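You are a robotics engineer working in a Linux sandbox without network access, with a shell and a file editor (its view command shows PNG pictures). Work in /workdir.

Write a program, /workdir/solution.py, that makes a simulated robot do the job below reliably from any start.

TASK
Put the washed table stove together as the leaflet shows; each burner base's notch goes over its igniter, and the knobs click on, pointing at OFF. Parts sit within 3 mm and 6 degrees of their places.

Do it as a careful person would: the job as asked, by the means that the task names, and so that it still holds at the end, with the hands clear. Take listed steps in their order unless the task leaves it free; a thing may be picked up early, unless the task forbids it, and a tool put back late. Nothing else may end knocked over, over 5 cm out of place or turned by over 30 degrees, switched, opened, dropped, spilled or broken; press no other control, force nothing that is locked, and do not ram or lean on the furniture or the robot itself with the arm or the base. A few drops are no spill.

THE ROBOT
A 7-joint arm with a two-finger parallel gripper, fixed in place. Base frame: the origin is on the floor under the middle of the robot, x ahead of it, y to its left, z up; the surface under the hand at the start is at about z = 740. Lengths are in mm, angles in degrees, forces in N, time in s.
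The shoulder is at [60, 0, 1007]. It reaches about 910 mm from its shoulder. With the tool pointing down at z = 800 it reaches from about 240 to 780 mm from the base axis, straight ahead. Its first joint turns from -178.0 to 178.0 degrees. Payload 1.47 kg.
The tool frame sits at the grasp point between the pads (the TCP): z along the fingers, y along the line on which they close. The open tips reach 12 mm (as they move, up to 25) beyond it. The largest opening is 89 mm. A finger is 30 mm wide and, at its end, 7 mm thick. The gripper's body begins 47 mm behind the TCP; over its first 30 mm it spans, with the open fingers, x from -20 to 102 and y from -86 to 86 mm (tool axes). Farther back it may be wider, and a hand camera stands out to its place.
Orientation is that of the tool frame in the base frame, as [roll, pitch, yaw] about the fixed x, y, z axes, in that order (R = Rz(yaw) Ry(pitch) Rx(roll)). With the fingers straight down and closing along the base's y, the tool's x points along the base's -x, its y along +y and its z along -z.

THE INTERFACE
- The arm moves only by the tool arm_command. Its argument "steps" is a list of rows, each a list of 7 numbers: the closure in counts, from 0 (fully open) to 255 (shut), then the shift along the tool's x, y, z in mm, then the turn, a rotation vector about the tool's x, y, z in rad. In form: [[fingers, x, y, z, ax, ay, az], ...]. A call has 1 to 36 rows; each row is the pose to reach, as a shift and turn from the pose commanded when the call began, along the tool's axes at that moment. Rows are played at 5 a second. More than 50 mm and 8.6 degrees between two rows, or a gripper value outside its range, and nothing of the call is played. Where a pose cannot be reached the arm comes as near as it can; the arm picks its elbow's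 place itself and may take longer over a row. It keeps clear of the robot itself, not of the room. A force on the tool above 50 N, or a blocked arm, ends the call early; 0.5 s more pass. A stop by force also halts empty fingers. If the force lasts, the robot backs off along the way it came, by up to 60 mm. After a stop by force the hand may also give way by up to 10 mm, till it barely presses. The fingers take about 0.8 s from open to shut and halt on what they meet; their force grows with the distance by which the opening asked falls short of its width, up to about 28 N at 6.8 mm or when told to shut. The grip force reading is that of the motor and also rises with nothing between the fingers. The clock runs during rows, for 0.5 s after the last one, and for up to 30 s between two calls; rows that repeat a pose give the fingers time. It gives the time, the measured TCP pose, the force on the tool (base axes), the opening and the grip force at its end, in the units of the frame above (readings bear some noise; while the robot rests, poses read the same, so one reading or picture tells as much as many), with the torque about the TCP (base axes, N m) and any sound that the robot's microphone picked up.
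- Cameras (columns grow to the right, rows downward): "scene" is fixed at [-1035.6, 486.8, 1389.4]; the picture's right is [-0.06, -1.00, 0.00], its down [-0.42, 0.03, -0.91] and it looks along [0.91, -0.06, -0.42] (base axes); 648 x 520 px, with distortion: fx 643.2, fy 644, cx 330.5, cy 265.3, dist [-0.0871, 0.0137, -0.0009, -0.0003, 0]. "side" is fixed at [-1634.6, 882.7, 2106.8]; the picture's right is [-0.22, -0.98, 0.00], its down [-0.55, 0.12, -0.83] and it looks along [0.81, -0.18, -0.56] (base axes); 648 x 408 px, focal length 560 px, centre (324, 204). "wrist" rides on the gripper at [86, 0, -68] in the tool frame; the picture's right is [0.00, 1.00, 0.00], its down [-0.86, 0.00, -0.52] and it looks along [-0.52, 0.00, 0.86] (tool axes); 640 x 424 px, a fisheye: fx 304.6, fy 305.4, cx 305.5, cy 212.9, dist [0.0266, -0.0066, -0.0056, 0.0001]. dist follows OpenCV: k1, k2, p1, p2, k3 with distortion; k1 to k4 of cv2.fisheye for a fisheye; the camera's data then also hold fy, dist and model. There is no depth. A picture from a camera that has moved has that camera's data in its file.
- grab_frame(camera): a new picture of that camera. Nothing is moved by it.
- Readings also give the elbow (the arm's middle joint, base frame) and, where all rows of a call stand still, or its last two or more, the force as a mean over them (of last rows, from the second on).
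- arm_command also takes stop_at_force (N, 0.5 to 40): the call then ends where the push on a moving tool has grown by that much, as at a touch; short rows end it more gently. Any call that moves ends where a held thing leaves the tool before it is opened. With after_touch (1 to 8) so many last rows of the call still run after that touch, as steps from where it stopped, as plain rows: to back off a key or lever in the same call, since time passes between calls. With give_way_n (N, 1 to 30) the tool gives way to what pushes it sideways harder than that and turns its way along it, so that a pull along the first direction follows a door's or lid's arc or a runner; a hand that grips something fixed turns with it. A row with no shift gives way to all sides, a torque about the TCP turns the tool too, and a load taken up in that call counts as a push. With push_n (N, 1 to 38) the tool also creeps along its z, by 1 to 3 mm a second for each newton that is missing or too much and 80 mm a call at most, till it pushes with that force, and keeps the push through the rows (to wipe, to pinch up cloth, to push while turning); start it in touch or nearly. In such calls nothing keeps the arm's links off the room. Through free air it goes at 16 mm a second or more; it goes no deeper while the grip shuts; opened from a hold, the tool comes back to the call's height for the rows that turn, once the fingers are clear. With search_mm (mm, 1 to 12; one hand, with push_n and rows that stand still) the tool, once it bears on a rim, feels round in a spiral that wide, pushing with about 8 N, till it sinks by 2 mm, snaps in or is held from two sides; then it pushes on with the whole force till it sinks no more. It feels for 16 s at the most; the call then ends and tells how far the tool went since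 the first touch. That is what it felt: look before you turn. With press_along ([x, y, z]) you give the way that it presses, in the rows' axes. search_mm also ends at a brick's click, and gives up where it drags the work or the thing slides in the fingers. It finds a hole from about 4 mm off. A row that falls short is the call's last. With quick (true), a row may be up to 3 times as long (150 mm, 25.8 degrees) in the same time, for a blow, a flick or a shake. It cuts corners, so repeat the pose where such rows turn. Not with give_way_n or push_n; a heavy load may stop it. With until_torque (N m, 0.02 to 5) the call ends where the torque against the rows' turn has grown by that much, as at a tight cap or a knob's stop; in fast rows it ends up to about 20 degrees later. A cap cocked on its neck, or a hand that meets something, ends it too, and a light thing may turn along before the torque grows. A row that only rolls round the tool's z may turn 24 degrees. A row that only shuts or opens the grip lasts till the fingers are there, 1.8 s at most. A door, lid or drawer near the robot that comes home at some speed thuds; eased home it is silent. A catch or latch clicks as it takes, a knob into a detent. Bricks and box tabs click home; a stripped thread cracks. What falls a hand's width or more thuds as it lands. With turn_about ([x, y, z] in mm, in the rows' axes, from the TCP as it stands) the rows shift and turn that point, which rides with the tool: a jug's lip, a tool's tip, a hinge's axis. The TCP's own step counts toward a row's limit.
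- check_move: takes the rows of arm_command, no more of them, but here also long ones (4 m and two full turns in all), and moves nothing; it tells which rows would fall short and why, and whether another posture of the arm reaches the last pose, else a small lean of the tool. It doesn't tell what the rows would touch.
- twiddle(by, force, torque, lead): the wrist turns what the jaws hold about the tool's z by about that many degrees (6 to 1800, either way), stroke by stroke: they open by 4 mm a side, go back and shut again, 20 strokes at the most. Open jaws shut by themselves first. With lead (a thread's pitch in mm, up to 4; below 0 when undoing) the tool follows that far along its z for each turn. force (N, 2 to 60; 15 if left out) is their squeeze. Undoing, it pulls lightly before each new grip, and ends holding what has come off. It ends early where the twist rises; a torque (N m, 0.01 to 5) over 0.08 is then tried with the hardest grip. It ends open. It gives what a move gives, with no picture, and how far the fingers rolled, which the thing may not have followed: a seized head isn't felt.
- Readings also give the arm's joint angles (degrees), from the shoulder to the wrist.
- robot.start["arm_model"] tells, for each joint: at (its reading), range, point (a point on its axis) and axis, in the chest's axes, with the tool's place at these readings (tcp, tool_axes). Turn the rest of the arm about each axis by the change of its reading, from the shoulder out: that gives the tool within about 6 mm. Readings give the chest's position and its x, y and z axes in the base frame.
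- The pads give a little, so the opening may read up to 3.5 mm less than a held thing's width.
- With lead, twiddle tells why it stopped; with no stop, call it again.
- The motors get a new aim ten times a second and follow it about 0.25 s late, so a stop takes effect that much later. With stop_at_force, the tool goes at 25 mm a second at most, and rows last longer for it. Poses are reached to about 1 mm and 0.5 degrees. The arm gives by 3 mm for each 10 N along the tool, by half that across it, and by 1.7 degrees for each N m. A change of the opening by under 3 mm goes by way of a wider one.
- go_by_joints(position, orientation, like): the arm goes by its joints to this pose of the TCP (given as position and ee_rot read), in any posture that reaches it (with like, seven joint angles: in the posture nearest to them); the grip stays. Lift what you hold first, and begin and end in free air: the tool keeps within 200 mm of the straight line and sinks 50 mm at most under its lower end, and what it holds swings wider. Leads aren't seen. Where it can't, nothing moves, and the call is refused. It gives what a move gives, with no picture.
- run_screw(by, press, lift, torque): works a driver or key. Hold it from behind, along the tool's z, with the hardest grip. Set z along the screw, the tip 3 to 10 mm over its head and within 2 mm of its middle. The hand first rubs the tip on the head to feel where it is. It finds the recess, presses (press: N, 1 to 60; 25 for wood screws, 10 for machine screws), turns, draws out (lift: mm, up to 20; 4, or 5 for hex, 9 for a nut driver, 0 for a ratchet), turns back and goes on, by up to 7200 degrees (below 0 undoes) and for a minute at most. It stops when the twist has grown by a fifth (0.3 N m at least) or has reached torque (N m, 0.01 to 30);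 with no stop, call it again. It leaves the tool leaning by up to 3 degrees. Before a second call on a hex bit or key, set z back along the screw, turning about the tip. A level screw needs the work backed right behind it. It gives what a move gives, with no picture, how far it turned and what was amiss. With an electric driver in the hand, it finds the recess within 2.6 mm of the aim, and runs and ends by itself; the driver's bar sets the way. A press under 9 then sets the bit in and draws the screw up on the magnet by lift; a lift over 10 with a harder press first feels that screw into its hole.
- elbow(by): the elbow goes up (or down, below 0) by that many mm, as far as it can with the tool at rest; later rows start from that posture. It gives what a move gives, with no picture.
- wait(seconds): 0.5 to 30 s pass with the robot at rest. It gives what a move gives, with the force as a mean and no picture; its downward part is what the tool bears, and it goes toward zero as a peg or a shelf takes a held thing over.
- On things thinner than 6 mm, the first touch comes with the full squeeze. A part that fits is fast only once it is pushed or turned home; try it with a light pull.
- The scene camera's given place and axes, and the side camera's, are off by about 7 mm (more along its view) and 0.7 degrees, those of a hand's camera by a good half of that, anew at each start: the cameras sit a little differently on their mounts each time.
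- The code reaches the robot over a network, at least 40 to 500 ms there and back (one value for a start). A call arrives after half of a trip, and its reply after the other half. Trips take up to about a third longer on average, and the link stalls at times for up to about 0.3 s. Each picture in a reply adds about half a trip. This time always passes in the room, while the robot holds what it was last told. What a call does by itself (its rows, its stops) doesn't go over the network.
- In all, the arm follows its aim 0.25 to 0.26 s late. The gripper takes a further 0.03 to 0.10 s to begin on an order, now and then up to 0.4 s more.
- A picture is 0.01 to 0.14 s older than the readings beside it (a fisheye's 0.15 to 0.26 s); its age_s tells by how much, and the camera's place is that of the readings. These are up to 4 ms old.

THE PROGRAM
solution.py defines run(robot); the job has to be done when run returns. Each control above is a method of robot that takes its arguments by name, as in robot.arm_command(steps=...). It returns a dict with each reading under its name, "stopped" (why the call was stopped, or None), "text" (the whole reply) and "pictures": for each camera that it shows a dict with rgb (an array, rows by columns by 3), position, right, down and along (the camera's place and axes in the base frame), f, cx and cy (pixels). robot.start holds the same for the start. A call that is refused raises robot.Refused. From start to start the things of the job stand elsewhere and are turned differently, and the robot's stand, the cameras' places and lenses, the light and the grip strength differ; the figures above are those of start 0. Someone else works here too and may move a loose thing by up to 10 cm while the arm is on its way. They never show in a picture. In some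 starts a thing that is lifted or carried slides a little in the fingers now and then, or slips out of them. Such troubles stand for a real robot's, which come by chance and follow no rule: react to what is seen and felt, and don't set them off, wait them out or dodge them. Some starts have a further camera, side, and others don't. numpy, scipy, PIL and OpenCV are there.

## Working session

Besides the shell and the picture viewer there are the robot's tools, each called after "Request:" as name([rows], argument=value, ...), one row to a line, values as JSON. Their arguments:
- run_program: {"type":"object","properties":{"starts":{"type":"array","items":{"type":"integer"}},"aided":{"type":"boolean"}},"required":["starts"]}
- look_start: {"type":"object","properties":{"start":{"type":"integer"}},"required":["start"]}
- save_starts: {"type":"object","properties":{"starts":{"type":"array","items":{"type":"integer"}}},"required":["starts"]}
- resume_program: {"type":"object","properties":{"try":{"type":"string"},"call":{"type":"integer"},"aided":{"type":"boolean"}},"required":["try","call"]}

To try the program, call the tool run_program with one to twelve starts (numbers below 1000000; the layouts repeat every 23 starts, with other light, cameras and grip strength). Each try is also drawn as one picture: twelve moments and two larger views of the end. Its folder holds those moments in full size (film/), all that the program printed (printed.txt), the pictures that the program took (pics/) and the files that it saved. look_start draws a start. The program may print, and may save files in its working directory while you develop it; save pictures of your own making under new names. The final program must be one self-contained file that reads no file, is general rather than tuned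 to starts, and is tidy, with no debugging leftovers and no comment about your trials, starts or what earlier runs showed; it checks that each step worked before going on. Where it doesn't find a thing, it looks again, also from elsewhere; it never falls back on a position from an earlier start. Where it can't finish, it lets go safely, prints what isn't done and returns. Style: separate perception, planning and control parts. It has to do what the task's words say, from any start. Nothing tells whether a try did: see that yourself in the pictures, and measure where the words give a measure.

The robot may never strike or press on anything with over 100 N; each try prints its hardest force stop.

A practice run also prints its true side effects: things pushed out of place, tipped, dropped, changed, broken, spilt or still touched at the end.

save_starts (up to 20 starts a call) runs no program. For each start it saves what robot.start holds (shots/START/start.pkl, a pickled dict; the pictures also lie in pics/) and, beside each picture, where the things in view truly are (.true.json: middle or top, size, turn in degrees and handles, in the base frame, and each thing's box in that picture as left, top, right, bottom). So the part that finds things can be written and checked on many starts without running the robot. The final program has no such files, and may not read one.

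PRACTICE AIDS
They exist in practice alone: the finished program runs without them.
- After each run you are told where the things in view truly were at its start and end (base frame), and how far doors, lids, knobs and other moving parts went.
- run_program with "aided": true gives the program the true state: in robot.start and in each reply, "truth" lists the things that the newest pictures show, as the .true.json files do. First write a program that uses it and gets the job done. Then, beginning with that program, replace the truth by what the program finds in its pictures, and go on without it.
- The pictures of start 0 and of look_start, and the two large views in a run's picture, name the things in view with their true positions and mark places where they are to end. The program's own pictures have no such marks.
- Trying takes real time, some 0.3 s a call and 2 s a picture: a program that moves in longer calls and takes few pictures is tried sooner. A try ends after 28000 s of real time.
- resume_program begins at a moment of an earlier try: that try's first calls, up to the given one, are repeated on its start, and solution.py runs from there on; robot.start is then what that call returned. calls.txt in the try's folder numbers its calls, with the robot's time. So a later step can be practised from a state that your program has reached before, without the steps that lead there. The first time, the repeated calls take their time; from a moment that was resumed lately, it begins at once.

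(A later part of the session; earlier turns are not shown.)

Request:
run_program(starts=[0,5,2,20], aided=true)

```text
start 0: the program ran to its end; ended at 677 s after 276 calls; force stops 0; side effects: none; picture: runs/013_start0/film.png
truly, at the start (base frame, mm): table stove middle [297.0, 466.0, 783.0], turned -45.0 degrees; drip pan middle [-122.0, 671.0, 755.0], turned -167.0 degrees; large burner base middle [22.0, 627.0, 756.0], turned -156.0 degrees; large flame ring middle [136.0, 667.0, 754.0], turned -44.0 degrees; large burner cap middle [195.0, 727.0, 755.0], turned -44.0 degrees; wire grate middle [60.0, 792.0, 773.0], turned -44.0 degrees; drip pan middle [494.0, 127.0, 755.0], turned 51.0 degrees; small burner base middle [447.0, 244.0, 756.0], turned -22.0 degrees; small flame ring middle [656.0, 383.0, 746.0], turned -93.0 degrees; small burner cap middle [528.0, 283.0, 755.0], turned -135.0 degrees; wire grate middle [632.0, 223.0, 773.0], turned -47.0 degrees; gas knob middle [78.0, 446.0, 752.0], turned -161.0 degrees; gas knob middle [388.0, 189.0, 760.0], turned -77.0 degrees; small burner board middle [545.0, 204.0, 744.0], turned -47.0 degrees
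truly, at the end (base frame, mm): table stove middle [297.0, 466.0, 783.0], turned -45.0 degrees; drip pan middle [241.0, 549.0, 813.0], turned 164.0 degrees; large burner base middle [239.0, 548.0, 820.0], turned -44.0 degrees; large flame ring middle [239.0, 548.0, 829.0], turned -94.0 degrees; large burner cap middle [238.0, 549.0, 836.0], turned -14.0 degrees; wire grate middle [241.0, 550.0, 831.0], turned 45.0 degrees; drip pan middle [378.0, 410.0, 813.0], turned 81.0 degrees; small burner base middle [379.0, 410.0, 820.0], turned -43.0 degrees; small flame ring middle [379.0, 412.0, 829.0], turned -109.0 degrees; small burner cap middle [379.0, 412.0, 836.0], turned -60.0 degrees; wire grate middle [378.0, 410.0, 831.0], turned 45.0 degrees; gas knob middle [155.0, 464.0, 821.0], turned -44.0 degrees; gas knob middle [294.0, 325.0, 821.0], turned -45.0 degrees; table stove leaflet middle [536.0, 663.0, 873.0], turned -39.0 degrees; large burner board middle [39.0, 706.0, 744.0], turned -44.0 degrees; small burner board middle [545.0, 204.0, 744.0], turned -47.0 degrees
The left large burner cap is not seated; trying again.

start 5: the program crashed; ended at 1251 s after 384 calls; force stops 0; side effects: none; picture: runs/013_start5/film.png
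truly, at the start (base frame, mm): table stove middle [367.0, 396.0, 783.0], turned -45.0 degrees; drip pan middle [-19.0, 583.0, 755.0], turned -144.0 degrees; large burner base middle [131.0, 555.0, 756.0], turned -148.0 degrees; large flame ring middle [209.0, 604.0, 754.0], turned -45.0 degrees; large burner cap middle [269.0, 663.0, 755.0], turned -45.0 degrees; wire grate middle [135.0, 729.0, 773.0], turned -45.0 degrees; drip pan middle [645.0, 67.0, 755.0], turned -31.0 degrees; small burner base middle [527.0, 161.0, 756.0], turned 66.0 degrees; small flame ring middle [304.0, 214.0, 746.0], turned 131.0 degrees; small burner cap middle [624.0, 292.0, 755.0], turned -43.0 degrees; wire grate middle [752.0, 257.0, 771.0], turned -135.0 degrees; gas knob middle [42.0, 488.0, 760.0], turned 128.0 degrees; gas knob middle [486.0, 65.0, 760.0], turned -81.0 degrees; small burner board middle [611.0, 136.0, 744.0], turned -43.0 degrees
truly, at the end (base frame, mm): table stove middle [367.0, 396.0, 783.0], turned -45.0 degrees; drip pan middle [310.0, 479.0, 813.0], turned -175.0 degrees; large burner base middle [311.0, 478.0, 820.0], turned -45.0 degrees; large flame ring middle [209.0, 604.0, 754.0], turned -45.0 degrees; large burner cap middle [269.0, 663.0, 755.0], turned -45.0 degrees; wire grate middle [135.0, 729.0, 773.0], turned -45.0 degrees; drip pan middle [450.0, 340.0, 813.0], turned -1.0 degrees; small burner base middle [450.0, 340.0, 820.0], turned -44.0 degrees; small flame ring middle [304.0, 214.0, 746.0], turned 131.0 degrees; small burner cap middle [624.0, 292.0, 755.0], turned -43.0 degrees; wire grate middle [752.0, 257.0, 771.0], turned -135.0 degrees; gas knob middle [42.0, 488.0, 760.0], turned 128.0 degrees; gas knob middle [486.0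, 65.0, 760.0], turned -81.0 degrees; large burner board middle [113.0, 643.0, 744.0], turned -45.0 degrees; table stove leaflet middle [596.0, 589.0, 873.0], turned -43.0 degrees
Trouble with the left large flame ring: it was not found; trying again.
Trouble with the left large flame ring: it was not found; trying again.
Trouble with the left large flame ring: it was not found; trying again.
Trouble with the left large flame ring: it was not found; trying again.
Trouble with the left large flame ring: it was not found; trying again.
Trouble with the left large flame ring: it was not found; trying again.
Trouble with the left large flame ring: it was not found; trying again.
Trouble with the left large flame ring: it was not found; trying again.
Trouble with the left large flame ring: it was not found; trying again.
Traceback (most recent call last):
  File "solution.py", line 1691, in run
    job.put(kind, side)
    ~~~~~~~^^^^^^^^^^^^
  File "solution.py", line 1680, in put
    raise Trouble(f"the {SIDES[side]} {kind.name} could not be put in place")
<run_path>.Trouble: the left large flame ring could not be put in place

start 2: the program ran to its end; ended at 626 s after 279 calls; force stops 0; side effects: none; picture: runs/013_start2/film.png
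truly, at the start (base frame, mm): table stove middle [283.0, 452.0, 783.0], turned -46.0 degrees; drip pan middle [-96.0, 660.0, 755.0], turned -178.0 degrees; large burner base middle [33.0, 594.0, 756.0], turned 21.0 degrees; large flame ring middle [139.0, 675.0, 754.0], turned -45.0 degrees; large burner cap middle [198.0, 734.0, 755.0], turned -45.0 degrees; wire grate middle [64.0, 800.0, 773.0], turned -45.0 degrees; drip pan middle [608.0, 88.0, 755.0], turned -10.0 degrees; small burner base middle [461.0, 255.0, 756.0], turned 108.0 degrees; small flame ring middle [619.0, 418.0, 746.0], turned 74.0 degrees; small burner cap middle [564.0, 368.0, 755.0], turned -45.0 degrees; wire grate middle [678.0, 281.0, 773.0], turned 143.0 degrees; gas knob middle [-34.0, 549.0, 757.0], turned 169.0 degrees; gas knob middle [408.0, 102.0, 757.0], turned 140.0 degrees; small burner board middle [544.0, 212.0, 744.0], turned -45.0 degrees
truly, at the end (base frame, mm): table stove middle [282.0, 452.0, 783.0], turned -46.0 degrees; drip pan middle [228.0, 537.0, 813.0], turned 151.0 degrees; large burner base middle [229.0, 536.0, 820.0], turned -44.0 degrees; large flame ring middle [229.0, 537.0, 829.0], turned -81.0 degrees; large burner cap middle [229.0, 538.0, 836.0], turned -90.0 degrees; wire grate middle [227.0, 536.0, 831.0], turned -47.0 degrees; drip pan middle [363.0, 394.0, 813.0], turned 33.0 degrees; small burner base middle [363.0, 393.0, 820.0], turned -49.0 degrees; small flame ring middle [363.0, 393.0, 829.0], turned -145.0 degrees; small burner cap middle [363.0, 393.0, 836.0], turned -16.0 degrees; wire grate middle [363.0, 393.0, 831.0], turned -136.0 degrees; gas knob middle [141.0, 453.0, 821.0], turned -46.0 degrees; gas knob middle [277.0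, 311.0, 821.0], turned -46.0 degrees; table stove leaflet middle [488.0, 657.0, 873.0], turned -45.0 degrees; large burner board middle [42.0, 714.0, 744.0], turned -45.0 degrees; small burner board middle [545.0, 212.0, 744.0], turned -45.0 degrees
The left large burner cap is not seated; trying again.

start 20: the program crashed; ended at 4800 s after 1551 calls; force stops 0; side effects: none; picture: runs/013_start20/film.png
truly, at the start (base frame, mm): table stove middle [403.0, 360.0, 783.0], turned -45.0 degrees; drip pan middle [14.0, 553.0, 755.0], turned 49.0 degrees; large burner base middle [175.0, 521.0, 756.0], turned -146.0 degrees; large flame ring middle [245.0, 569.0, 754.0], turned -45.0 degrees; large burner cap middle [304.0, 628.0, 755.0], turned -45.0 degrees; wire grate middle [170.0, 694.0, 773.0], turned -45.0 degrees; drip pan middle [692.0, -40.0, 754.0], turned 156.0 degrees; small burner base middle [466.0, 61.0, 756.0], turned -103.0 degrees; small flame ring middle [535.0, -36.0, 754.0], turned -20.0 degrees; small burner cap middle [753.0, 338.0, 747.0], turned 175.0 degrees; wire grate middle [782.0, 181.0, 772.0], turned 138.0 degrees; gas knob middle [141.0, 388.0, 752.0], turned -156.0 degrees; gas knob middle [381.0, 120.0, 752.0], turned 54.0 degrees; small burner board middle [630.0, 93.0, 744.0], turned -45.0 degrees
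truly, at the end (base frame, mm): table stove middle [403.0, 360.0, 783.0], turned -45.0 degrees; drip pan middle [347.0, 442.0, 813.0], turned 19.0 degrees; large burner base middle [346.0, 442.0, 820.0], turned -46.0 degrees; large flame ring middle [245.0, 569.0, 754.0], turned -45.0 degrees; large burner cap middle [304.0, 628.0, 755.0], turned -45.0 degrees; wire grate middle [170.0, 694.0, 773.0], turned -45.0 degrees; drip pan middle [486.0, 304.0, 813.0], turned -157.0 degrees; small burner base middle [485.0, 304.0, 820.0], turned -44.0 degrees; small flame ring middle [535.0, -36.0, 754.0], turned -20.0 degrees; small burner cap middle [753.0, 338.0, 747.0], turned 175.0 degrees; wire grate middle [782.0, 181.0, 772.0], turned 138.0 degrees; gas knob middle [141.0, 388.0, 752.0], turned -156.0 degrees; gas knob middle [381.0, 120.0, 752.0], turned 54.0 degrees; table stove leaflet middle [593.0, 554.0, 873.0], turned -46.0 degrees; small burner board middle [630.0, 93.0, 744.0], turned -45.0 degrees; large burner board middle [148.0, 608.0, 744.0], turned -45.0 degrees
Trouble with the left large flame ring: it was not found; trying again.
Trouble with the left large flame ring: it was not found; trying again.
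Trouble with the left large flame ring: it was not found; trying again.
Trouble with the left large flame ring: it was not found; trying again.
Trouble with the left large flame ring: it was not found; trying again.
Trouble with the left large flame ring: it was not found; trying again.
Trouble with the left large flame ring: it was not found; trying again.
Trouble with the left large flame ring: it was not found; trying again.
Trouble with the left large flame ring: it was not found; trying again.
Traceback (most recent call last):
  File "solution.py", line 1691, in run
    job.put(kind, side)
    ~~~~~~~^^^^^^^^^^^^
  File "solution.py", line 1680, in put
    raise Trouble(f"the {SIDES[side]} {kind.name} could not be put in place")
<run_path>.Trouble: the left large flame ring could not be put in place
```

```bash
cd /workdir; ls; ls runs | tail -30; wc -l src/*.py; cat dev/build.sh; cat dev/hook.py
```

```text
dev
pics
runs
shots
solution.py
src
start0
tab.py
002_start1
004_start10
005_start10
006_start10
007_start10
008_start0
008_start2
008_start8
008_start9
009_start27
009_start30
009_start34
009_start36
009_start37
009_start38
009_start43
009_start45
010_start0
011_start0
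012_start0
012_start3
012_start5
013_start0
013_start2
013_start20
013_start5
  238 src/a_head.py
  654 src/b_percept.py
  326 src/c_plan.py
  131 src/d_control.py
  343 src/e_job.py
 1692 total
#!/bin/bash
# usage: build.sh            -> clean build
#        build.sh dev [more] -> with the practice hook and log lines
cd /workdir
if [ "$1" = dev ]; then shift; cat src/[a-z]_*.py dev/hook.py "$@" > solution.py; else cat src/[a-z]_*.py | grep -v '#DBG$' > solution.py; fi
python3 -c "import ast;ast.parse(open('/workdir/solution.py').read())"; wc -l solution.py

import pickle as _pk, time as _tm
np.set_printoptions(suppress=True,linewidth=200,precision=2)
_N=[0]; _TRUTH=[None]
def dev_save(v,pic):
    v.n=_N[0]; _pk.dump(dict(pic=pic,tool=v.tool,reading=v.reading,opening=v.opening,mount=v.mount.copy(),truth=_TRUTH[0]),open('v%03d.pkl'%_N[0],'wb')); _N[0]+=1
class _Spy:
    def __init__(s,r): s._r=r
    def __getattr__(s,k): return getattr(s._r,k)
    def grab_frame(s,**k):
        r=s._r.grab_frame(**k); _TRUTH[0]=r.get('truth'); return r
_oinit=Arm.__init__
Arm.__init__=lambda s,r:_oinit(s,_Spy(r))
_LOG=open('log.txt','w')
def log(*a):
    def f(x):
        if isinstance(x,(float,np.floating)): return '%.2f'%x
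        if isinstance(x,(np.ndarray,list,tuple)):
            try: return '['+' '.join('%.1f'%v if abs(v)>=1 else '%.2f'%v for v in np.ravel(x))+']'
            except Exception: return str(x)
        return str(x)
    _LOG.write('v%d '%(_N[0]-1)+' '.join(f(x) for x in a)+'\n'); _LOG.flush()
def dev_err(p):
    c=[t for t in _TRUTH[0] or [] if t['name']==p.kind.name]
    if not c: return 't%.1f'%tilt_of(p.pose)
    t=min(c,key=lambda t:np.linalg.norm(p.middle-t['centre'])); d=p.middle-t['centre']
    dy=wrap(tilt_and_yaw(p.pose)[1]-t['yaw']+{'base':90,'knob':-90}.get(p.kind.family,0),p.kind.period or 1e-3)
    return 'err(%.1f %.1f %.1f y%.0f t%.1f/%d)'%(*d,dy,tilt_of(p.pose),t['tilt'])
def dev_rel(tool,hand,fit):
    a=inverse(hand); b=inverse(tool)@fit.pose
    return 'rel(%.2f %.2f %.2f | %.1f %.1f %.1f s%.2f v%.2f)'%(*(b[:3,3]-a[:3,3]),*turn_vector(b@inverse(a)),fit.support,fit.seen)
def dev_sound(arm):
    r=arm.reading; return str({k:v for k,v in r.items() if k=='heard' and not k.startswith(('stopped','joints allow')) and k not in ('mean force','time_s','position','ee_rot','wrist_force','torque','grip_width','grasp_force','joint angles','elbow','chest position','chest axes','text','pictures','truth') and v})
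_CALLS=open('texts.txt','w')
_oplay=Arm._play
def _dplay(self,poses,**o):
    _oplay(self,poses,**o); r=self.reading
    _CALLS.write('v%d rows %d %s | %s\n'%(_N[0]-1,len(poses),o,' | '.join(l for l in r['text'].split('\n') if not l.startswith(('chest','joints allow','elbow','truth')))[:1100])); _CALLS.flush()
Arm._play=_dplay
_FITS=[]
def _rec(name):
    f=globals()[name]
    def g(*a,**k):
        r=f(*a,**k)
        import sys as _s
        if _s._getframe(1).f_code.co_name not in ('spot_parts',):
            vs=a[2] if name=='fit_part' else [a[1]]
            _FITS.append((name,a[0].name,[v.n for v in vs],a[1] if name=='fit_part' else a[2],r.pose)); _pk.dump(_FITS,open('fits.pkl','wb'))
        return r
    globals()[name]=g
_rec('fit_part'); _rec('fit_held')
```

```bash
cd /workdir; cat src/a_head.py
```

```text
"""Puts the table stove together: pans, burner bases, flame rings, caps, grates, knobs.

Perception fits outline models of the parts to the wrist camera's pictures, planning picks
views, grasps and paths that are in reach and clear, control moves the arm, and the job at
the end ties them together. Lengths are in mm, angles in degrees, poses are 4 x 4 matrices.
"""
import itertools
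from dataclasses import dataclass, field

import cv2
import numpy as np
from scipy.spatial.transform import Rotation

# ======================================================================================
# Geometry
# ======================================================================================

X, Y, Z = np.eye(3)


def shift(x=0.0, y=0.0, z=0.0):
    pose = np.eye(4)
    pose[:3, 3] = x, y, z
    return pose


def spin(vector):
    """The turn about a rotation vector that is given in degrees."""
    pose = np.eye(4)
    pose[:3, :3] = cv2.Rodrigues(np.radians(np.asarray(vector, float)))[0]
    return pose


def inverse(pose):
    return np.linalg.inv(pose)


def apply(pose, points):
    return np.asarray(points, float) @ pose[:3, :3].T + pose[:3, 3]


def wrap(angle, period=360.0):
    return (angle + period / 2) % period - period / 2


def unit(vectors):
    return vectors / (np.linalg.norm(vectors, axis=-1, keepdims=True) + 1e-12)


def radial(angles):
    a = np.radians(angles)
    return np.stack([np.cos(a), np.sin(a), np.zeros_like(a)], -1)


def bearing(vector):
    return float(np.degrees(np.arctan2(vector[1], vector[0])))


def turn_vector(pose):
    return Rotation.from_matrix(pose[:3, :3]).as_rotvec(degrees=True)


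def tilt_and_yaw(pose):
    """Splits an upright pose's turn into a level rotation vector and a turn about the vertical."""
    axis = np.cross(Z, pose[:3, 2])
    tilt = unit(axis) * np.degrees(np.arctan2(np.linalg.norm(axis), pose[2, 2]))
    return tilt, bearing((spin(-tilt) @ pose)[:3, 0])


def tilt_of(pose):
    return float(np.degrees(np.arccos(np.clip(pose[2, 2], -1, 1))))


def level_pose(point, yaw):
    return shift(*point) @ spin(Z * yaw)


def moved_to(pose, point):
    return shift(*(np.asarray(point) - pose[:3, 3])) @ pose


def apart(a, b):
    return float(np.linalg.norm(a[:2, 3] - b[:2, 3]))


def grid(xs, ys, z):
    x, y = np.meshgrid(xs, ys)
    return np.stack([x, y, np.full_like(x, z, dtype=float)], -1)


def box_corners(box):
    return np.array(list(itertools.product(*zip(*box))), float)


# ======================================================================================
# What the things and the hand measure
# ======================================================================================


@dataclass(frozen=True)
class Kind:
    """A sort of part. Its frame is at the middle of its foot, x toward its notch or pointer."""
    name: str
    family: str
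    radius: float
    height: float
    bore: float = 0.0
    seat: float = 0.0       # height of its foot over the stove's top, once in place
    lead_in: float = 0.0    # height over that seat at which it begins to engage
    period: float = 0.0     # the turn after which it looks the same; 0 if it is round


PAN = Kind("drip pan", "pan", 59.5, 14, 27.2, 0, 20)
LARGE_BASE = Kind("large burner base", "base", 29.1, 17, 11, 5, 15, 360)
SMALL_BASE = Kind("small burner base", "base", 23.1, 17, 8.5, 5, 15, 360)
LARGE_RING = Kind("large flame ring", "ring", 26.8, 12, 16.5, 17, 5)
SMALL_RING = Kind("small flame ring", "ring", 20.8, 12, 14, 17, 5)
LARGE_CAP = Kind("large burner cap", "cap", 28.9, 14, 0, 23, 6)
SMALL_CAP = Kind("small burner cap", "cap", 22.9, 14, 0, 23, 6)
GRATE = Kind("wire grate", "grate", 108, 50, 0, 0, 8, 90)
KNOB = Kind("gas knob", "knob", 18, 24, 0, 3, 10, 360)
KINDS = (PAN, LARGE_BASE, SMALL_BASE, LARGE_RING, SMALL_RING, LARGE_CAP, SMALL_CAP, GRATE, KNOB)

BASE_BODY, NOTCH_DEPTH, NOTCH_HALF = 12.2, 8.0, 3.7
CAP_SPIGOT = 6.0
KNOB_SKIRT, KNOB_BAR, KNOB_STRIPE = 10.0, (17.0, 6.0), 25.0
PAN_LIP, PAN_PINCH = 7.0, 56.6
WIRE, GRATE_HALF, PRONG_HEIGHT, PRONG_TIP = 3.35, 74.0, 46.4, 34.0
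GRATE_WIRES = np.array([apply(spin(Z * (45 + 90 * k)), ends) for k in range(4) for ends in (
    [(104.6, 0, 3.5), (0, 104.6, 3.5)],
    [(104.6, 0, 3.5), (97.5, 0, 40)],
    [(97.5, 0, 40), (86, 0, PRONG_HEIGHT)],
    [(86, 0, PRONG_HEIGHT), (PRONG_TIP, 0, PRONG_HEIGHT)])])

# The stove's frame lies in its top, midway between the jets: x to the small burner, y to OFF.
STOVE_HEIGHT, STOVE_X, STOVE_Y = 66.0, (-200.0, 200.0), (-146.0, 94.0)
BURNER_X, JET_RADII, STEM_Y = (-98.0, 98.0), (9.75, 7.27), -120.0
RIB_FACES, RIB_HEIGHT = np.array([-84.0, -78.0, 78.0, 84.0]), 5.0
BOARD_HEIGHT = 8.0
TABLE_GUESS = 740.0

TOOL_DOWN = np.diag([1.0, -1.0, -1.0, 1.0])
FULL_OPENING = 89.0
CAMERA_PLACE, CAMERA_SLANT = np.array([86.5, 0.0, -67.7]), 31.1


def tip_reach(opening):
    """How far the fingertips stand beyond the TCP; they swing on links of 55 mm."""
    return float(np.sqrt(55.0 ** 2 - (opening / 2 - 9.0) ** 2) - 30.0)


def finger_boxes(opening):
    """Boxes, as low and high corners in the tool frame, that enclose both fingers."""
    tip, pad = tip_reach(opening), opening / 2
    boxes = []
    for half, thick, start, end in ((15, 7.5, 0, 14), (15, 13, 14, 30), (16, 21, 30, 46), (18, 36, 46, 75)):
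        boxes.append([(-half, pad, tip - end), (half, pad + thick, tip - start)])
        boxes.append([(-half, -pad - thick, tip - end), (half, -pad, tip - start)])
    return np.array(boxes, float)


HAND_BOXES = np.array([[(-20, -86, -110), (20, 86, -47)],
                       [(0, -24, -125), (104, 24, -47)],
                       [(-45, -62, -290), (45, 62, -77)]], float)


def kind_cloud(kind):
    """Points on a part's surface, in its own frame."""
    if kind is GRATE:
        steps = np.linspace(0, 1, 24)[:, None, None]
        axes = (GRATE_WIRES[:, 0] * (1 - steps) + GRATE_WIRES[:, 1] * steps).reshape(-1, 3)
        return np.vstack([axes + WIRE * way for way in (X, -X, Y, -Y, Z)] + [axes - WIRE * Z])
    ring = radial(np.arange(0, 360, 5.0 if kind is PAN else 10.0))
    if kind is KNOB:
        bar = grid(np.linspace(-KNOB_BAR[0], KNOB_BAR[0], 6), (-KNOB_BAR[1], KNOB_BAR[1]), kind.height)
        return np.vstack([ring * kind.radius, ring * kind.radius + KNOB_SKIRT * Z, bar.reshape(-1, 3)])
    if kind is PAN:
        return np.vstack([ring * kind.radius + kind.height * Z, ring * kind.radius + 4 * Z, ring * 42 + 3 * Z])
    shoulder = BASE_BODY if kind.family == "base" else kind.height
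    foot = CAP_SPIGOT if kind.family == "cap" else 0
    return np.vstack([ring * kind.radius + foot * Z, ring * kind.radius + shoulder * Z,
                      ring * 15 + kind.height * Z, ring * 14])


CLOUDS = {kind: kind_cloud(kind) for kind in KINDS}


@dataclass(eq=False)
class Part:
    kind: Kind
    pose: np.ndarray
    support: float = 1.0
    side: int = None    # the burner that it has been put on

    @property
    def middle(self):
        return apply(self.pose, Z * self.kind.height / 2)


@dataclass(eq=False)
class Scene:
    """What is known of the table: the stove, the parts, and the boards that they dry on."""
    stove: np.ndarray
    white: np.ndarray = field(default_factory=lambda: np.ones(3))
    parts: list = field(default_factory=list)
    boards: np.ndarray = field(default_factory=lambda: np.zeros((0, 3)))

    @property
    def top(self):
        return self.stove[2, 3]

    @property
    def table(self):
        return self.top - STOVE_HEIGHT

    @property
    def back(self):
        return bearing(self.stove[:3, 1])

    @property
    def loose(self):
        return [part for part in self.parts if part.side is None]

    def at(self, x, y, z=0.0):
        return apply(self.stove, (x, y, z))

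    def over_stove(self, points, margin=0.0):
        x, y, _ = np.moveaxis(apply(inverse(self.stove), points), -1, 0)
        return (np.abs(x) < STOVE_X[1] + margin) & (y > STOVE_Y[0] - margin) & (y < STOVE_Y[1] + margin)

    def hides(self, points, eye):
        """Which of the points the stove's body hides from an eye above it."""
        share = (self.top - points[..., 2:]) / np.maximum(eye[2] - points[..., 2:], 1.0)
        return (points[..., 2] < self.top - 20) & self.over_stove(points + share * (eye - points), 1.0)

    def placed(self, kind, side):
        return next((part for part in self.parts if part.kind is kind and part.side == side), None)
```

```bash
cd /workdir; sed -n 1,420p src/b_percept.py
```

```text
# ======================================================================================
# Perception: pictures, outlines and their fit
# ======================================================================================

# An edge's tone is the change of red, green and blue that is expected across it, outward.
ANY_TONE = (0.0, 0.0, 0.0)
OFF_STUD = (0.0, 0.0, 1.4)
OFF_BRASS = (-1.0, 0.0, 1.0)
OFF_DARK = (0.2, 0.8, 0.7)
OFF_LIGHT = (-0.6, -0.6, -0.5)


class View:
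    """A picture of the wrist camera. `mount` is the shared correction of the camera's place."""

    def __init__(self, picture, tool, opening, mount):
        self.image = np.asarray(picture["rgb"], np.float32)
        u, _, v = np.linalg.svd(np.array([picture[k] for k in ("right", "down", "along")], float).T)
        self.given = shift(*picture["position"])
        self.given[:3, :3] = u @ v
        self.focal = np.array([picture["f"], picture.get("fy", picture["f"])], float)
        self.centre = np.array([picture["cx"], picture["cy"]], float)
        self.dist = np.array(picture.get("dist", np.zeros(4)), float)[:4]
        self.tool, self.opening, self.mount = tool, opening, mount
        self.clear = self._clear_of_fingers()
        self.scene = None

    @property
    def camera(self):
        return self.given @ self.mount

    @property
    def eye(self):
        return self.camera[:3, 3]

    def _bend(self, angle):
        a2, k = angle * angle, self.dist
        return angle * (1 + a2 * (k[0] + a2 * (k[1] + a2 * (k[2] + a2 * k[3]))))

    def project(self, points):
        camera = self.camera
        local = (points - camera[:3, 3]) @ camera[:3, :3]
        off = np.hypot(local[..., 0], local[..., 1]) + 1e-9
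        scale = self._bend(np.minimum(np.arctan2(off, local[..., 2]), 1.4)) / off
        return local[..., :2] * scale[..., None] * self.focal + self.centre

    def on_plane(self, pixels, z):
        """The points at the height z that these pixels show."""
        flat = (np.asarray(pixels, float) - self.centre) / self.focal
        angles = np.linspace(0, 1.4, 200)
        angle = np.interp(np.linalg.norm(flat, axis=-1), self._bend(angles), angles)[..., None]
        rays = np.concatenate([unit(flat) * np.sin(angle), np.cos(angle)], -1) @ self.camera[:3, :3].T
        return self.eye + rays * (z - self.eye[2]) / np.minimum(rays[..., 2:], -0.05)

    def _clear_of_fingers(self):
        mask = np.zeros(self.image.shape[:2], np.uint8)
        cv2.circle(mask, tuple(int(c) for c in self.centre), int(1.02 * self.focal[0]), 1, -1)
        mask[int(self.centre[1] + 0.6 * self.focal[1]):] = 0
        for box in finger_boxes(self.opening):
            hull = cv2.convexHull(self.project(apply(self.tool, box_corners(box))).round().astype(np.int32))
            cv2.fillConvexPoly(mask, hull, 0)
        return cv2.erode(mask, np.ones((7, 7), np.uint8), borderValue=0)

    def colours(self, pixels, image=None, smooth=cv2.INTER_LINEAR):
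        where = np.ascontiguousarray(pixels.reshape(-1, pixels.shape[-2], 2), np.float32)
        image = self.image if image is None else image
        return cv2.remap(image, where, None, smooth).reshape(pixels.shape[:-1] + image.shape[2:])

    def shows(self, pixels):
        return self.colours(pixels, self.clear, cv2.INTER_NEAREST) > 0

    def mm_per_pixel(self, point):
        return float(np.linalg.norm(point - self.eye) / self.focal[0])


def edges(points, along, outward, tone, across=0.0):
    """Rows of edge samples: the point, the edge's direction, the way out, the tone, and for
    the side of a wire or a stripe how far it is across to the other side."""
    columns = [np.broadcast_to(part, points.shape) for part in (points, along, outward, tone)]
    return np.hstack(columns + [np.full((len(points), 1), across)])


def circle(radius, z, tone, count=48, hole=False, gap=0.0):
    out = radial(np.linspace(gap, 360 - gap, count, endpoint=gap > 0))
    return edges(out * radius + z * Z, np.cross(Z, out), -out if hole else out, tone)


def facing(samples, eye):
    """For each sample, the tangent of the angle by which the eye stands out over its side."""
    sight = eye - samples[:, :3]
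    return (sight[:, :2] * samples[:, 6:8]).sum(1) / np.maximum(sight[:, 2], 1.0)


def drum(radius, foot, top, fillet, eye, tone, count=48, foot_fillet=0.0):
    """The silhouette of an upright cylinder with rounded edges."""
    samples = circle(radius, top, tone, count)
    slope = facing(samples, eye)
    angle, far = np.arctan(np.abs(slope)), slope <= 0
    inward = np.where(far, fillet, foot_fillet) * (1 - np.cos(angle))
    z = np.where(far, top - fillet * (1 - np.sin(angle)), foot + foot_fillet * (1 - np.sin(angle)))
    samples[:, :3] = samples[:, 6:9] * (radius - inward)[:, None] + Z * z[:, None]
    return samples


def line(start, end, outward, tone, count, across=0.0):
    start, end = np.array(start, float), np.array(end, float)
    steps = ((np.arange(count) + 0.5) / count)[:, None]
    return edges(start + (end - start) * steps, unit(end - start), outward, tone, across)


def wire(start, end, eye, count):
    axis = line(start, end, Z, OFF_DARK, count + 2)[1:-1]
    side = unit(np.cross(axis[:, 3:6], eye - axis[:, :3]))
    return np.vstack([edges(axis[:, :3] + way * WIRE, axis[:, 3:6], way, OFF_DARK, 2 * WIRE) for way in (side, -side)])


def placed(samples, pose):
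    turned = (samples[:, :9].reshape(-1, 3, 3) @ pose[:3, :3].T).reshape(-1, 9)
    turned[:, :3] += pose[:3, 3]
    return np.hstack([turned, samples[:, 9:]])


def pan_outline(kind, eye):
    outer = circle(kind.radius, kind.height, ANY_TONE)
    inner = circle(kind.radius - 2.2, kind.height + 0.2, ANY_TONE, hole=True)
    return np.vstack([circle(kind.bore, 2.1, ANY_TONE, 64, hole=True), outer, inner])


def base_outline(kind, eye):
    inner, outer = kind.radius - NOTCH_DEPTH, kind.radius - 1
    parts = [circle(kind.radius, BASE_BODY, ANY_TONE, 56, gap=14),
             circle(kind.bore, kind.height - 0.3, ANY_TONE, 32, hole=True),
             line((inner, -2.5, BASE_BODY), (inner, 2.5, BASE_BODY), X, OFF_LIGHT, 4)]
    for side in (-1, 1):
        y = side * NOTCH_HALF
        parts.append(line((inner + 1, y, BASE_BODY), (outer, y, BASE_BODY), -side * Y, OFF_LIGHT, 7))
    return np.vstack(parts)


def ring_outline(kind, eye):
    outer = circle(kind.radius, kind.height - 0.4, OFF_BRASS)
    inner = circle(kind.bore, kind.height - 0.4, OFF_BRASS, 40, hole=True)
    for samples in (outer, inner):
        samples[facing(samples, eye) > 0.05, 9:12] = ANY_TONE
    foot = circle(kind.radius, 0.7, OFF_BRASS)
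    return np.vstack([outer, inner, foot[facing(foot, eye) > 0.25]])


def cap_outline(kind, eye):
    rim = drum(kind.radius, CAP_SPIGOT, kind.height - 0.1, 1.5, eye, OFF_DARK, 72, 1.5)
    rim[facing(rim, eye) > 0.2, 9:12] = ANY_TONE
    return rim


def knob_outline(kind, eye):
    skirt = drum(kind.radius, 0.4, KNOB_SKIRT, 0.5, eye, OFF_DARK, 64)
    sight = eye - skirt[:, :3]
    hidden = np.zeros(len(skirt), bool)
    for z in np.linspace(KNOB_SKIRT, kind.height, 6):
        crossing = skirt[:, :3] + sight * ((z - skirt[:, 2]) / np.maximum(sight[:, 2], 1.0))[:, None]
        hidden |= (np.abs(crossing[:, :2]) < np.add(KNOB_BAR, 1.2)).all(1)
    top = KNOB_STRIPE
    return np.vstack([skirt[~hidden],
                      line((2, 1.55, top), (14, 1.55, top), Y, OFF_LIGHT, 10),
                      line((2, -1.55, top), (14, -1.55, top), -Y, OFF_LIGHT, 10),
                      line((1, -0.8, top), (1, 0.8, top), -X, OFF_LIGHT, 3),
                      line((15, -0.8, top), (15, 0.8, top), X, OFF_LIGHT, 3)])


def grate_outline(kind, eye):
    return np.vstack([wire(a, b, eye, count) for (a, b), count in zip(GRATE_WIRES, itertools.cycle((12, 0, 0, 6)))
                      if count])


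OUTLINES = {"pan": pan_outline, "base": base_outline, "ring": ring_outline, "cap": cap_outline,
            "knob": knob_outline, "grate": grate_outline}


def outline_of(kind):
    return lambda eye: OUTLINES[kind.family](kind, eye)


def burner_outline(side, eye, pedestal=True):
    at = shift(BURNER_X[side])
    eye = eye - at[:3, 3]
    parts = [drum(JET_RADII[side], 5.2, 19.3, 1.5, eye, OFF_STUD, 32)]
    if pedestal:
        parts.append(drum(26.55, 0.4, 4.6, 1.2, eye, ANY_TONE, 32))
    return placed(np.vstack(parts), at)


def stem_outline(side, eye):
    at = shift(BURNER_X[side], STEM_Y)
    eye = eye - at[:3, 3]
    collar = drum(7.4, 0.0, 3.2, 0.8, eye, ANY_TONE, 16)
    return placed(np.vstack([drum(2.8, 3.0, 12.8, 0.8, eye, OFF_STUD, 16), collar[facing(collar, eye) > -0.15]]), at)


def bare_stove_outline(eye):
    return np.vstack([outline(side, eye) for side in (0, 1) for outline in (burner_outline, stem_outline)])


def match_edges(view, samples, reach):
    """Looks for each sample's edge along its normal in the picture, up to `reach` pixels off.

    Gives the pixel offsets, how these change as the points move, and which were seen and found."""
    points = samples[:, :3]
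    pixels = view.project(points)
    slopes = np.stack([view.project(points + 0.1 * axis) - pixels for axis in (X, Y, Z)], -1) / 0.1
    tangents = unit(np.einsum("nij,nj->ni", slopes, samples[:, 3:6]))
    normals = tangents[:, ::-1] * (-1, 1)
    gains = np.einsum("ni,nij->nj", normals, slopes)
    signs = np.where((gains * samples[:, 6:9]).sum(1) < 0, -1.0, 1.0)[:, None]
    normals, gains = normals * signs, gains * signs

    steps = np.arange(-reach - 1.25, reach + 1.26, 0.25)
    tones, paired = samples[:, 9:12], samples[:, 12] > 0

    def change_at(middles):
        track = middles[:, None] + normals[:, None] * steps[:, None]
        profile = sum(view.colours(track + tangents[:, None] * along, smooth=cv2.INTER_CUBIC) for along in (-0.8, 0, 0.8)) / 3
        return profile[:, 6:] - profile[:, :-6]

    change = change_at(pixels)
    strength = np.where(tones.any(1)[:, None], np.einsum("nsc,nc->ns", change, tones), np.linalg.norm(change, axis=2))
    if paired.any():
        opposite = -np.einsum("nsc,nc->ns", change_at(view.project(points - samples[:, 6:9] * samples[:, 12:])), tones)
        opposite = cv2.dilate(np.maximum(opposite, 0), np.ones((1, 5), np.uint8))
        strength[paired] = np.sqrt(np.maximum(strength, 0) * opposite)[paired]
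    before, here, after = strength[:, :-2], strength[:, 1:-1], strength[:, 2:]
    steps = steps[4:-4]
    merit = np.sqrt(np.maximum(here, 0)) * ((here >= before) & (here > after) & (here > 9)) * np.exp(-0.7 * (steps / reach) ** 2)
    rows, best = np.arange(len(points)), merit.argmax(1)
    a, b, c = before[rows, best], here[rows, best], after[rows, best]
    offsets = steps[best] + 0.25 * np.clip(0.5 * (a - c) / np.minimum(a - 2 * b + c, -1e-6), -1, 1)
    seen = view.shows(pixels)
    if view.scene:
        seen &= ~view.scene.hides(points, view.eye)
    return offsets, gains, seen, seen & (merit[rows, best] > 0)


def twist_rows(points, gains, frame):
    """How the offsets change with a shift along, and a turn about, the axes of a frame."""
    return np.hstack([gains @ frame[:3, :3], np.radians(np.cross(points - frame[:3, 3], gains) @ frame[:3, :3])])


def twist(vector):
    return shift(*vector[:3]) @ spin(vector[3:])


@dataclass
class Fit:
    pose: np.ndarray
    support: float      # share of the outline in sight that lies on edges, in the worst view
    seen: float         # share of the outline that is in sight, in the best view


EDGE_NOISE, VIEW_PLAY = 0.7, 0.15
COARSE, FINE = (7, 5, 3.5, 2.5, 1.8, 1.5), (3, 2, 1.5, 1.5)


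def fit_outline(outline, start, views, spread, reaches=COARSE, frame=None, mount_spread=None):
    """Fits a pose to the edges in some views, each of which may be a little off by itself.

    `spread` tells how far the pose may be from `start`, as a shift along and a turn about the
    axes of `frame`. With `mount_spread` the camera's mount is corrected in the same fit."""
    frame = start if frame is None else frame
    inside = inverse(frame) @ start
    spread = np.r_[spread, mount_spread or np.ones(6), np.full(3 * len(views), VIEW_PLAY)]
    state = np.zeros(len(spread))
    pose, mount = start, views[0].mount.copy()

    def measure(index, reach):
        view, there = views[index], shift(*state[12 + 3 * index:15 + 3 * index]) @ pose
        samples = placed(outline(apply(inverse(there), view.eye)), there)
        return (samples[:, :3],) + match_edges(view, samples, reach)

    for reach in reaches:
        rows, targets = [], []
        for index, view in enumerate(views):
            points, offsets, gains, _, found = measure(index, reach)
            block = np.zeros((len(points), len(spread)))
            block[:, :6] = twist_rows(points, gains, frame @ shift(*state[:3]))
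            block[:, 12 + 3 * index:15 + 3 * index] = gains
            if mount_spread:
                block[:, 6:12] = -twist_rows(points, gains, view.camera)
            rows.append(block[found])
            targets.append(offsets[found])
        rows, targets = np.vstack(rows), np.concatenate(targets)
        step = np.zeros(len(spread))
        for scale in (0.7 * reach, 0.45 * reach, 0.3 * reach, 0.3 * reach):
            weights = 1 / (1 + ((targets - rows @ step) / scale) ** 2) ** 1.5 / max(EDGE_NOISE, 0.4 * reach) ** 2
            step = np.linalg.solve(rows.T @ (rows * weights[:, None]) + np.diag(spread ** -2),
                                   rows.T @ (weights * targets) - state / spread ** 2)
        state += step
        pose = frame @ twist(state[:6]) @ inside
        if mount_spread:
            views[0].mount[:] = mount @ twist(state[6:12])

    supports, shares = [], []
    for index in range(len(views)):
        _, offsets, _, seen, found = measure(index, 1.5)
        shares.append(seen.mean())
        if seen.sum() >= 12:
            supports.append((found & (np.abs(offsets) < 1.0)).sum() / seen.sum())
    return Fit(pose, min(supports, default=0.0), max(shares))


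# ======================================================================================
# Perception: finding the stove
# ======================================================================================


def brassiness(colours, white=(1.0, 1.0, 1.0)):
    red, green, blue = np.moveaxis(colours / white, -1, 0)
    return (np.minimum(red, 1.5 * green) - blue) / (red + 12)


def brass_spots(view):
    """The pixels at the middle of small patches that are much yellower than what is round them."""
    yellow = cv2.GaussianBlur(brassiness(view.image).astype(np.float32), (0, 0), 0.7)
    peaks = cv2.morphologyEx(yellow, cv2.MORPH_TOPHAT, np.ones((45, 45), np.uint8))
    _, _, stats, middles = cv2.connectedComponentsWithStats(((peaks > 0.22) & (view.clear > 0)).astype(np.uint8))
    return middles[1:][stats[1:, cv2.CC_STAT_AREA] >= 4]


def stove_guesses(view, top):
    """Poses that put both jets and at least one knob stem on brass spots, the best first."""
    spots = brass_spots(view)
    jets, stems = view.on_plane(spots, top + 14), view.on_plane(spots, top + 8)
    guesses = []
    for i, j in itertools.permutations(range(len(spots)), 2):
        span = jets[j] - jets[i]
        if abs(np.linalg.norm(span) / (BURNER_X[1] - BURNER_X[0]) - 1) < 0.1:
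            pose = level_pose((jets[i] + jets[j]) / 2 - 14 * Z, bearing(span))
            misses = [np.linalg.norm(stems - apply(pose, (x, STEM_Y, 8)), axis=1).min() for x in BURNER_X]
            if min(misses) < 15:
                guesses.append((np.minimum(misses, 20).sum(), pose))
    return [pose for _, pose in sorted(guesses, key=lambda guess: guess[0])]


def find_bare_stove(view):
    guesses = stove_guesses(view, TABLE_GUESS + STOVE_HEIGHT)[:6]
    fits = [fit_outline(bare_stove_outline, pose, [view], (8, 8, 12, 0.5, 0.5, 4), FINE) for pose in guesses]
    fits = [fit for fit in fits if fit.support > 0.6 and fit.seen > 0.7]
    return max(fits, key=lambda fit: fit.support).pose if fits else None


def calibrate(stove, views):
    """Corrects the camera's mount from several views of the bare stove, and gives the stove's fit."""
    mount = views[0].mount
    stove = level_pose(stove[:3, 3], bearing(stove[:3, 0]))
    studs = np.array([(x, y, z) for x in BURNER_X for y, z in ((0, 12), (STEM_Y, 8))])
    spots = [brass_spots(view) for view in views]
    spread = np.array((10, 10, 10, 0.02, 0.02, 3, 5, 5, 5, 0.7, 0.7, 0.7))
    state, start, start_mount = np.zeros(12), stove, mount.copy()
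    for reach in (20, 12, 6, 3, 2):
        rows, targets = [np.diag(1 / spread)], [-state / spread]
        points = apply(stove, studs)
        for view, found in zip(views, spots):
            if len(found):
                pixels = view.project(points)
                slopes = np.stack([view.project(points + axis) - pixels for axis in (X, Y, Z)], -1)
                misses = found[np.linalg.norm(found - pixels[:, None], axis=2).argmin(1)] - pixels
                weights = view.shows(pixels) / (1 + (misses ** 2).sum(1) / reach ** 2)
                for k in (0, 1):
                    block = np.hstack([twist_rows(points, slopes[:, k], stove), -twist_rows(points, slopes[:, k], view.camera)])
                    rows.append(block * weights[:, None])
                    targets.append(misses[:, k] * weights)
        state += np.linalg.lstsq(np.vstack(rows), np.concatenate(targets), rcond=None)[0]
        stove = start @ twist(state[:6])
        mount[:] = start_mount @ twist(state[6:])
    return fit_outline(bare_stove_outline, stove, views, (3, 3, 3, 0.02, 0.02, 1), FINE, mount_spread=(3, 3, 3, 0.5, 0.5, 0.5))


def white_balance(stove, views):
    """The tint of the light, from the stove's white top where that is not overexposed."""
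    points = apply(stove, grid(np.linspace(-190, 190, 40), np.linspace(-215, 90, 32), 0))
    colours = np.vstack([view.colours(pixels)[view.shows(pixels)] for view in views for pixels in [view.project(points)]])
    colours = colours[(colours.max(1) < max(240, np.percentile(colours.max(1), 10))) & (colours.max(1) > 90)]
    return np.median(colours / colours[:, :1], axis=0)


# ======================================================================================
# Perception: finding the loose parts
# ======================================================================================


def is_teal(colours, white):
    red, green, _ = np.moveaxis(colours / white, -1, 0)
    return green > 1.2 * red + 2


def board_points(scene, views, middle):
    """Points of the drying boards round a place."""
    steps = np.arange(-90, 91, 3.0)
    points = grid(middle[0] + steps, middle[1] + steps, scene.table + BOARD_HEIGHT)
    teal = np.zeros(points.shape[:2], np.uint8)
    for view in views:
        pixels = view.project(points)
        teal |= is_teal(view.colours(pixels), scene.white) & view.shows(pixels)
    return points[cv2.morphologyEx(teal, cv2.MORPH_OPEN, np.ones((2, 2), np.uint8)) > 0]


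class Chart:
    """A view redrawn as a map of the level plane at the height z, and the edges' directions in it."""

    STEP = 1.25

    def __init__(self, view, middle, half, z):
        steps = np.arange(-half, half + 0.1, self.STEP)
        self.points = grid(middle[0] + steps, middle[1] + steps, z)
        pixels = view.project(self.points)
        self.shown = cv2.erode(view.shows(pixels).astype(np.uint8), np.ones((3, 3), np.uint8)).astype(np.float32)
        self.image = cv2.GaussianBlur(view.colours(pixels), (0, 0), 0.9)
        dx, dy = (cv2.Sobel(self.image, cv2.CV_32F, *order) / 8 for order in ((1, 0), (0, 1)))
        weight = self.shown / ((dx * dx + dy * dy).sum(2) + 30)
        self.doubled = (dx * dx - dy * dy).sum(2) * weight, 2 * (dx * dy).sum(2) * weight
```

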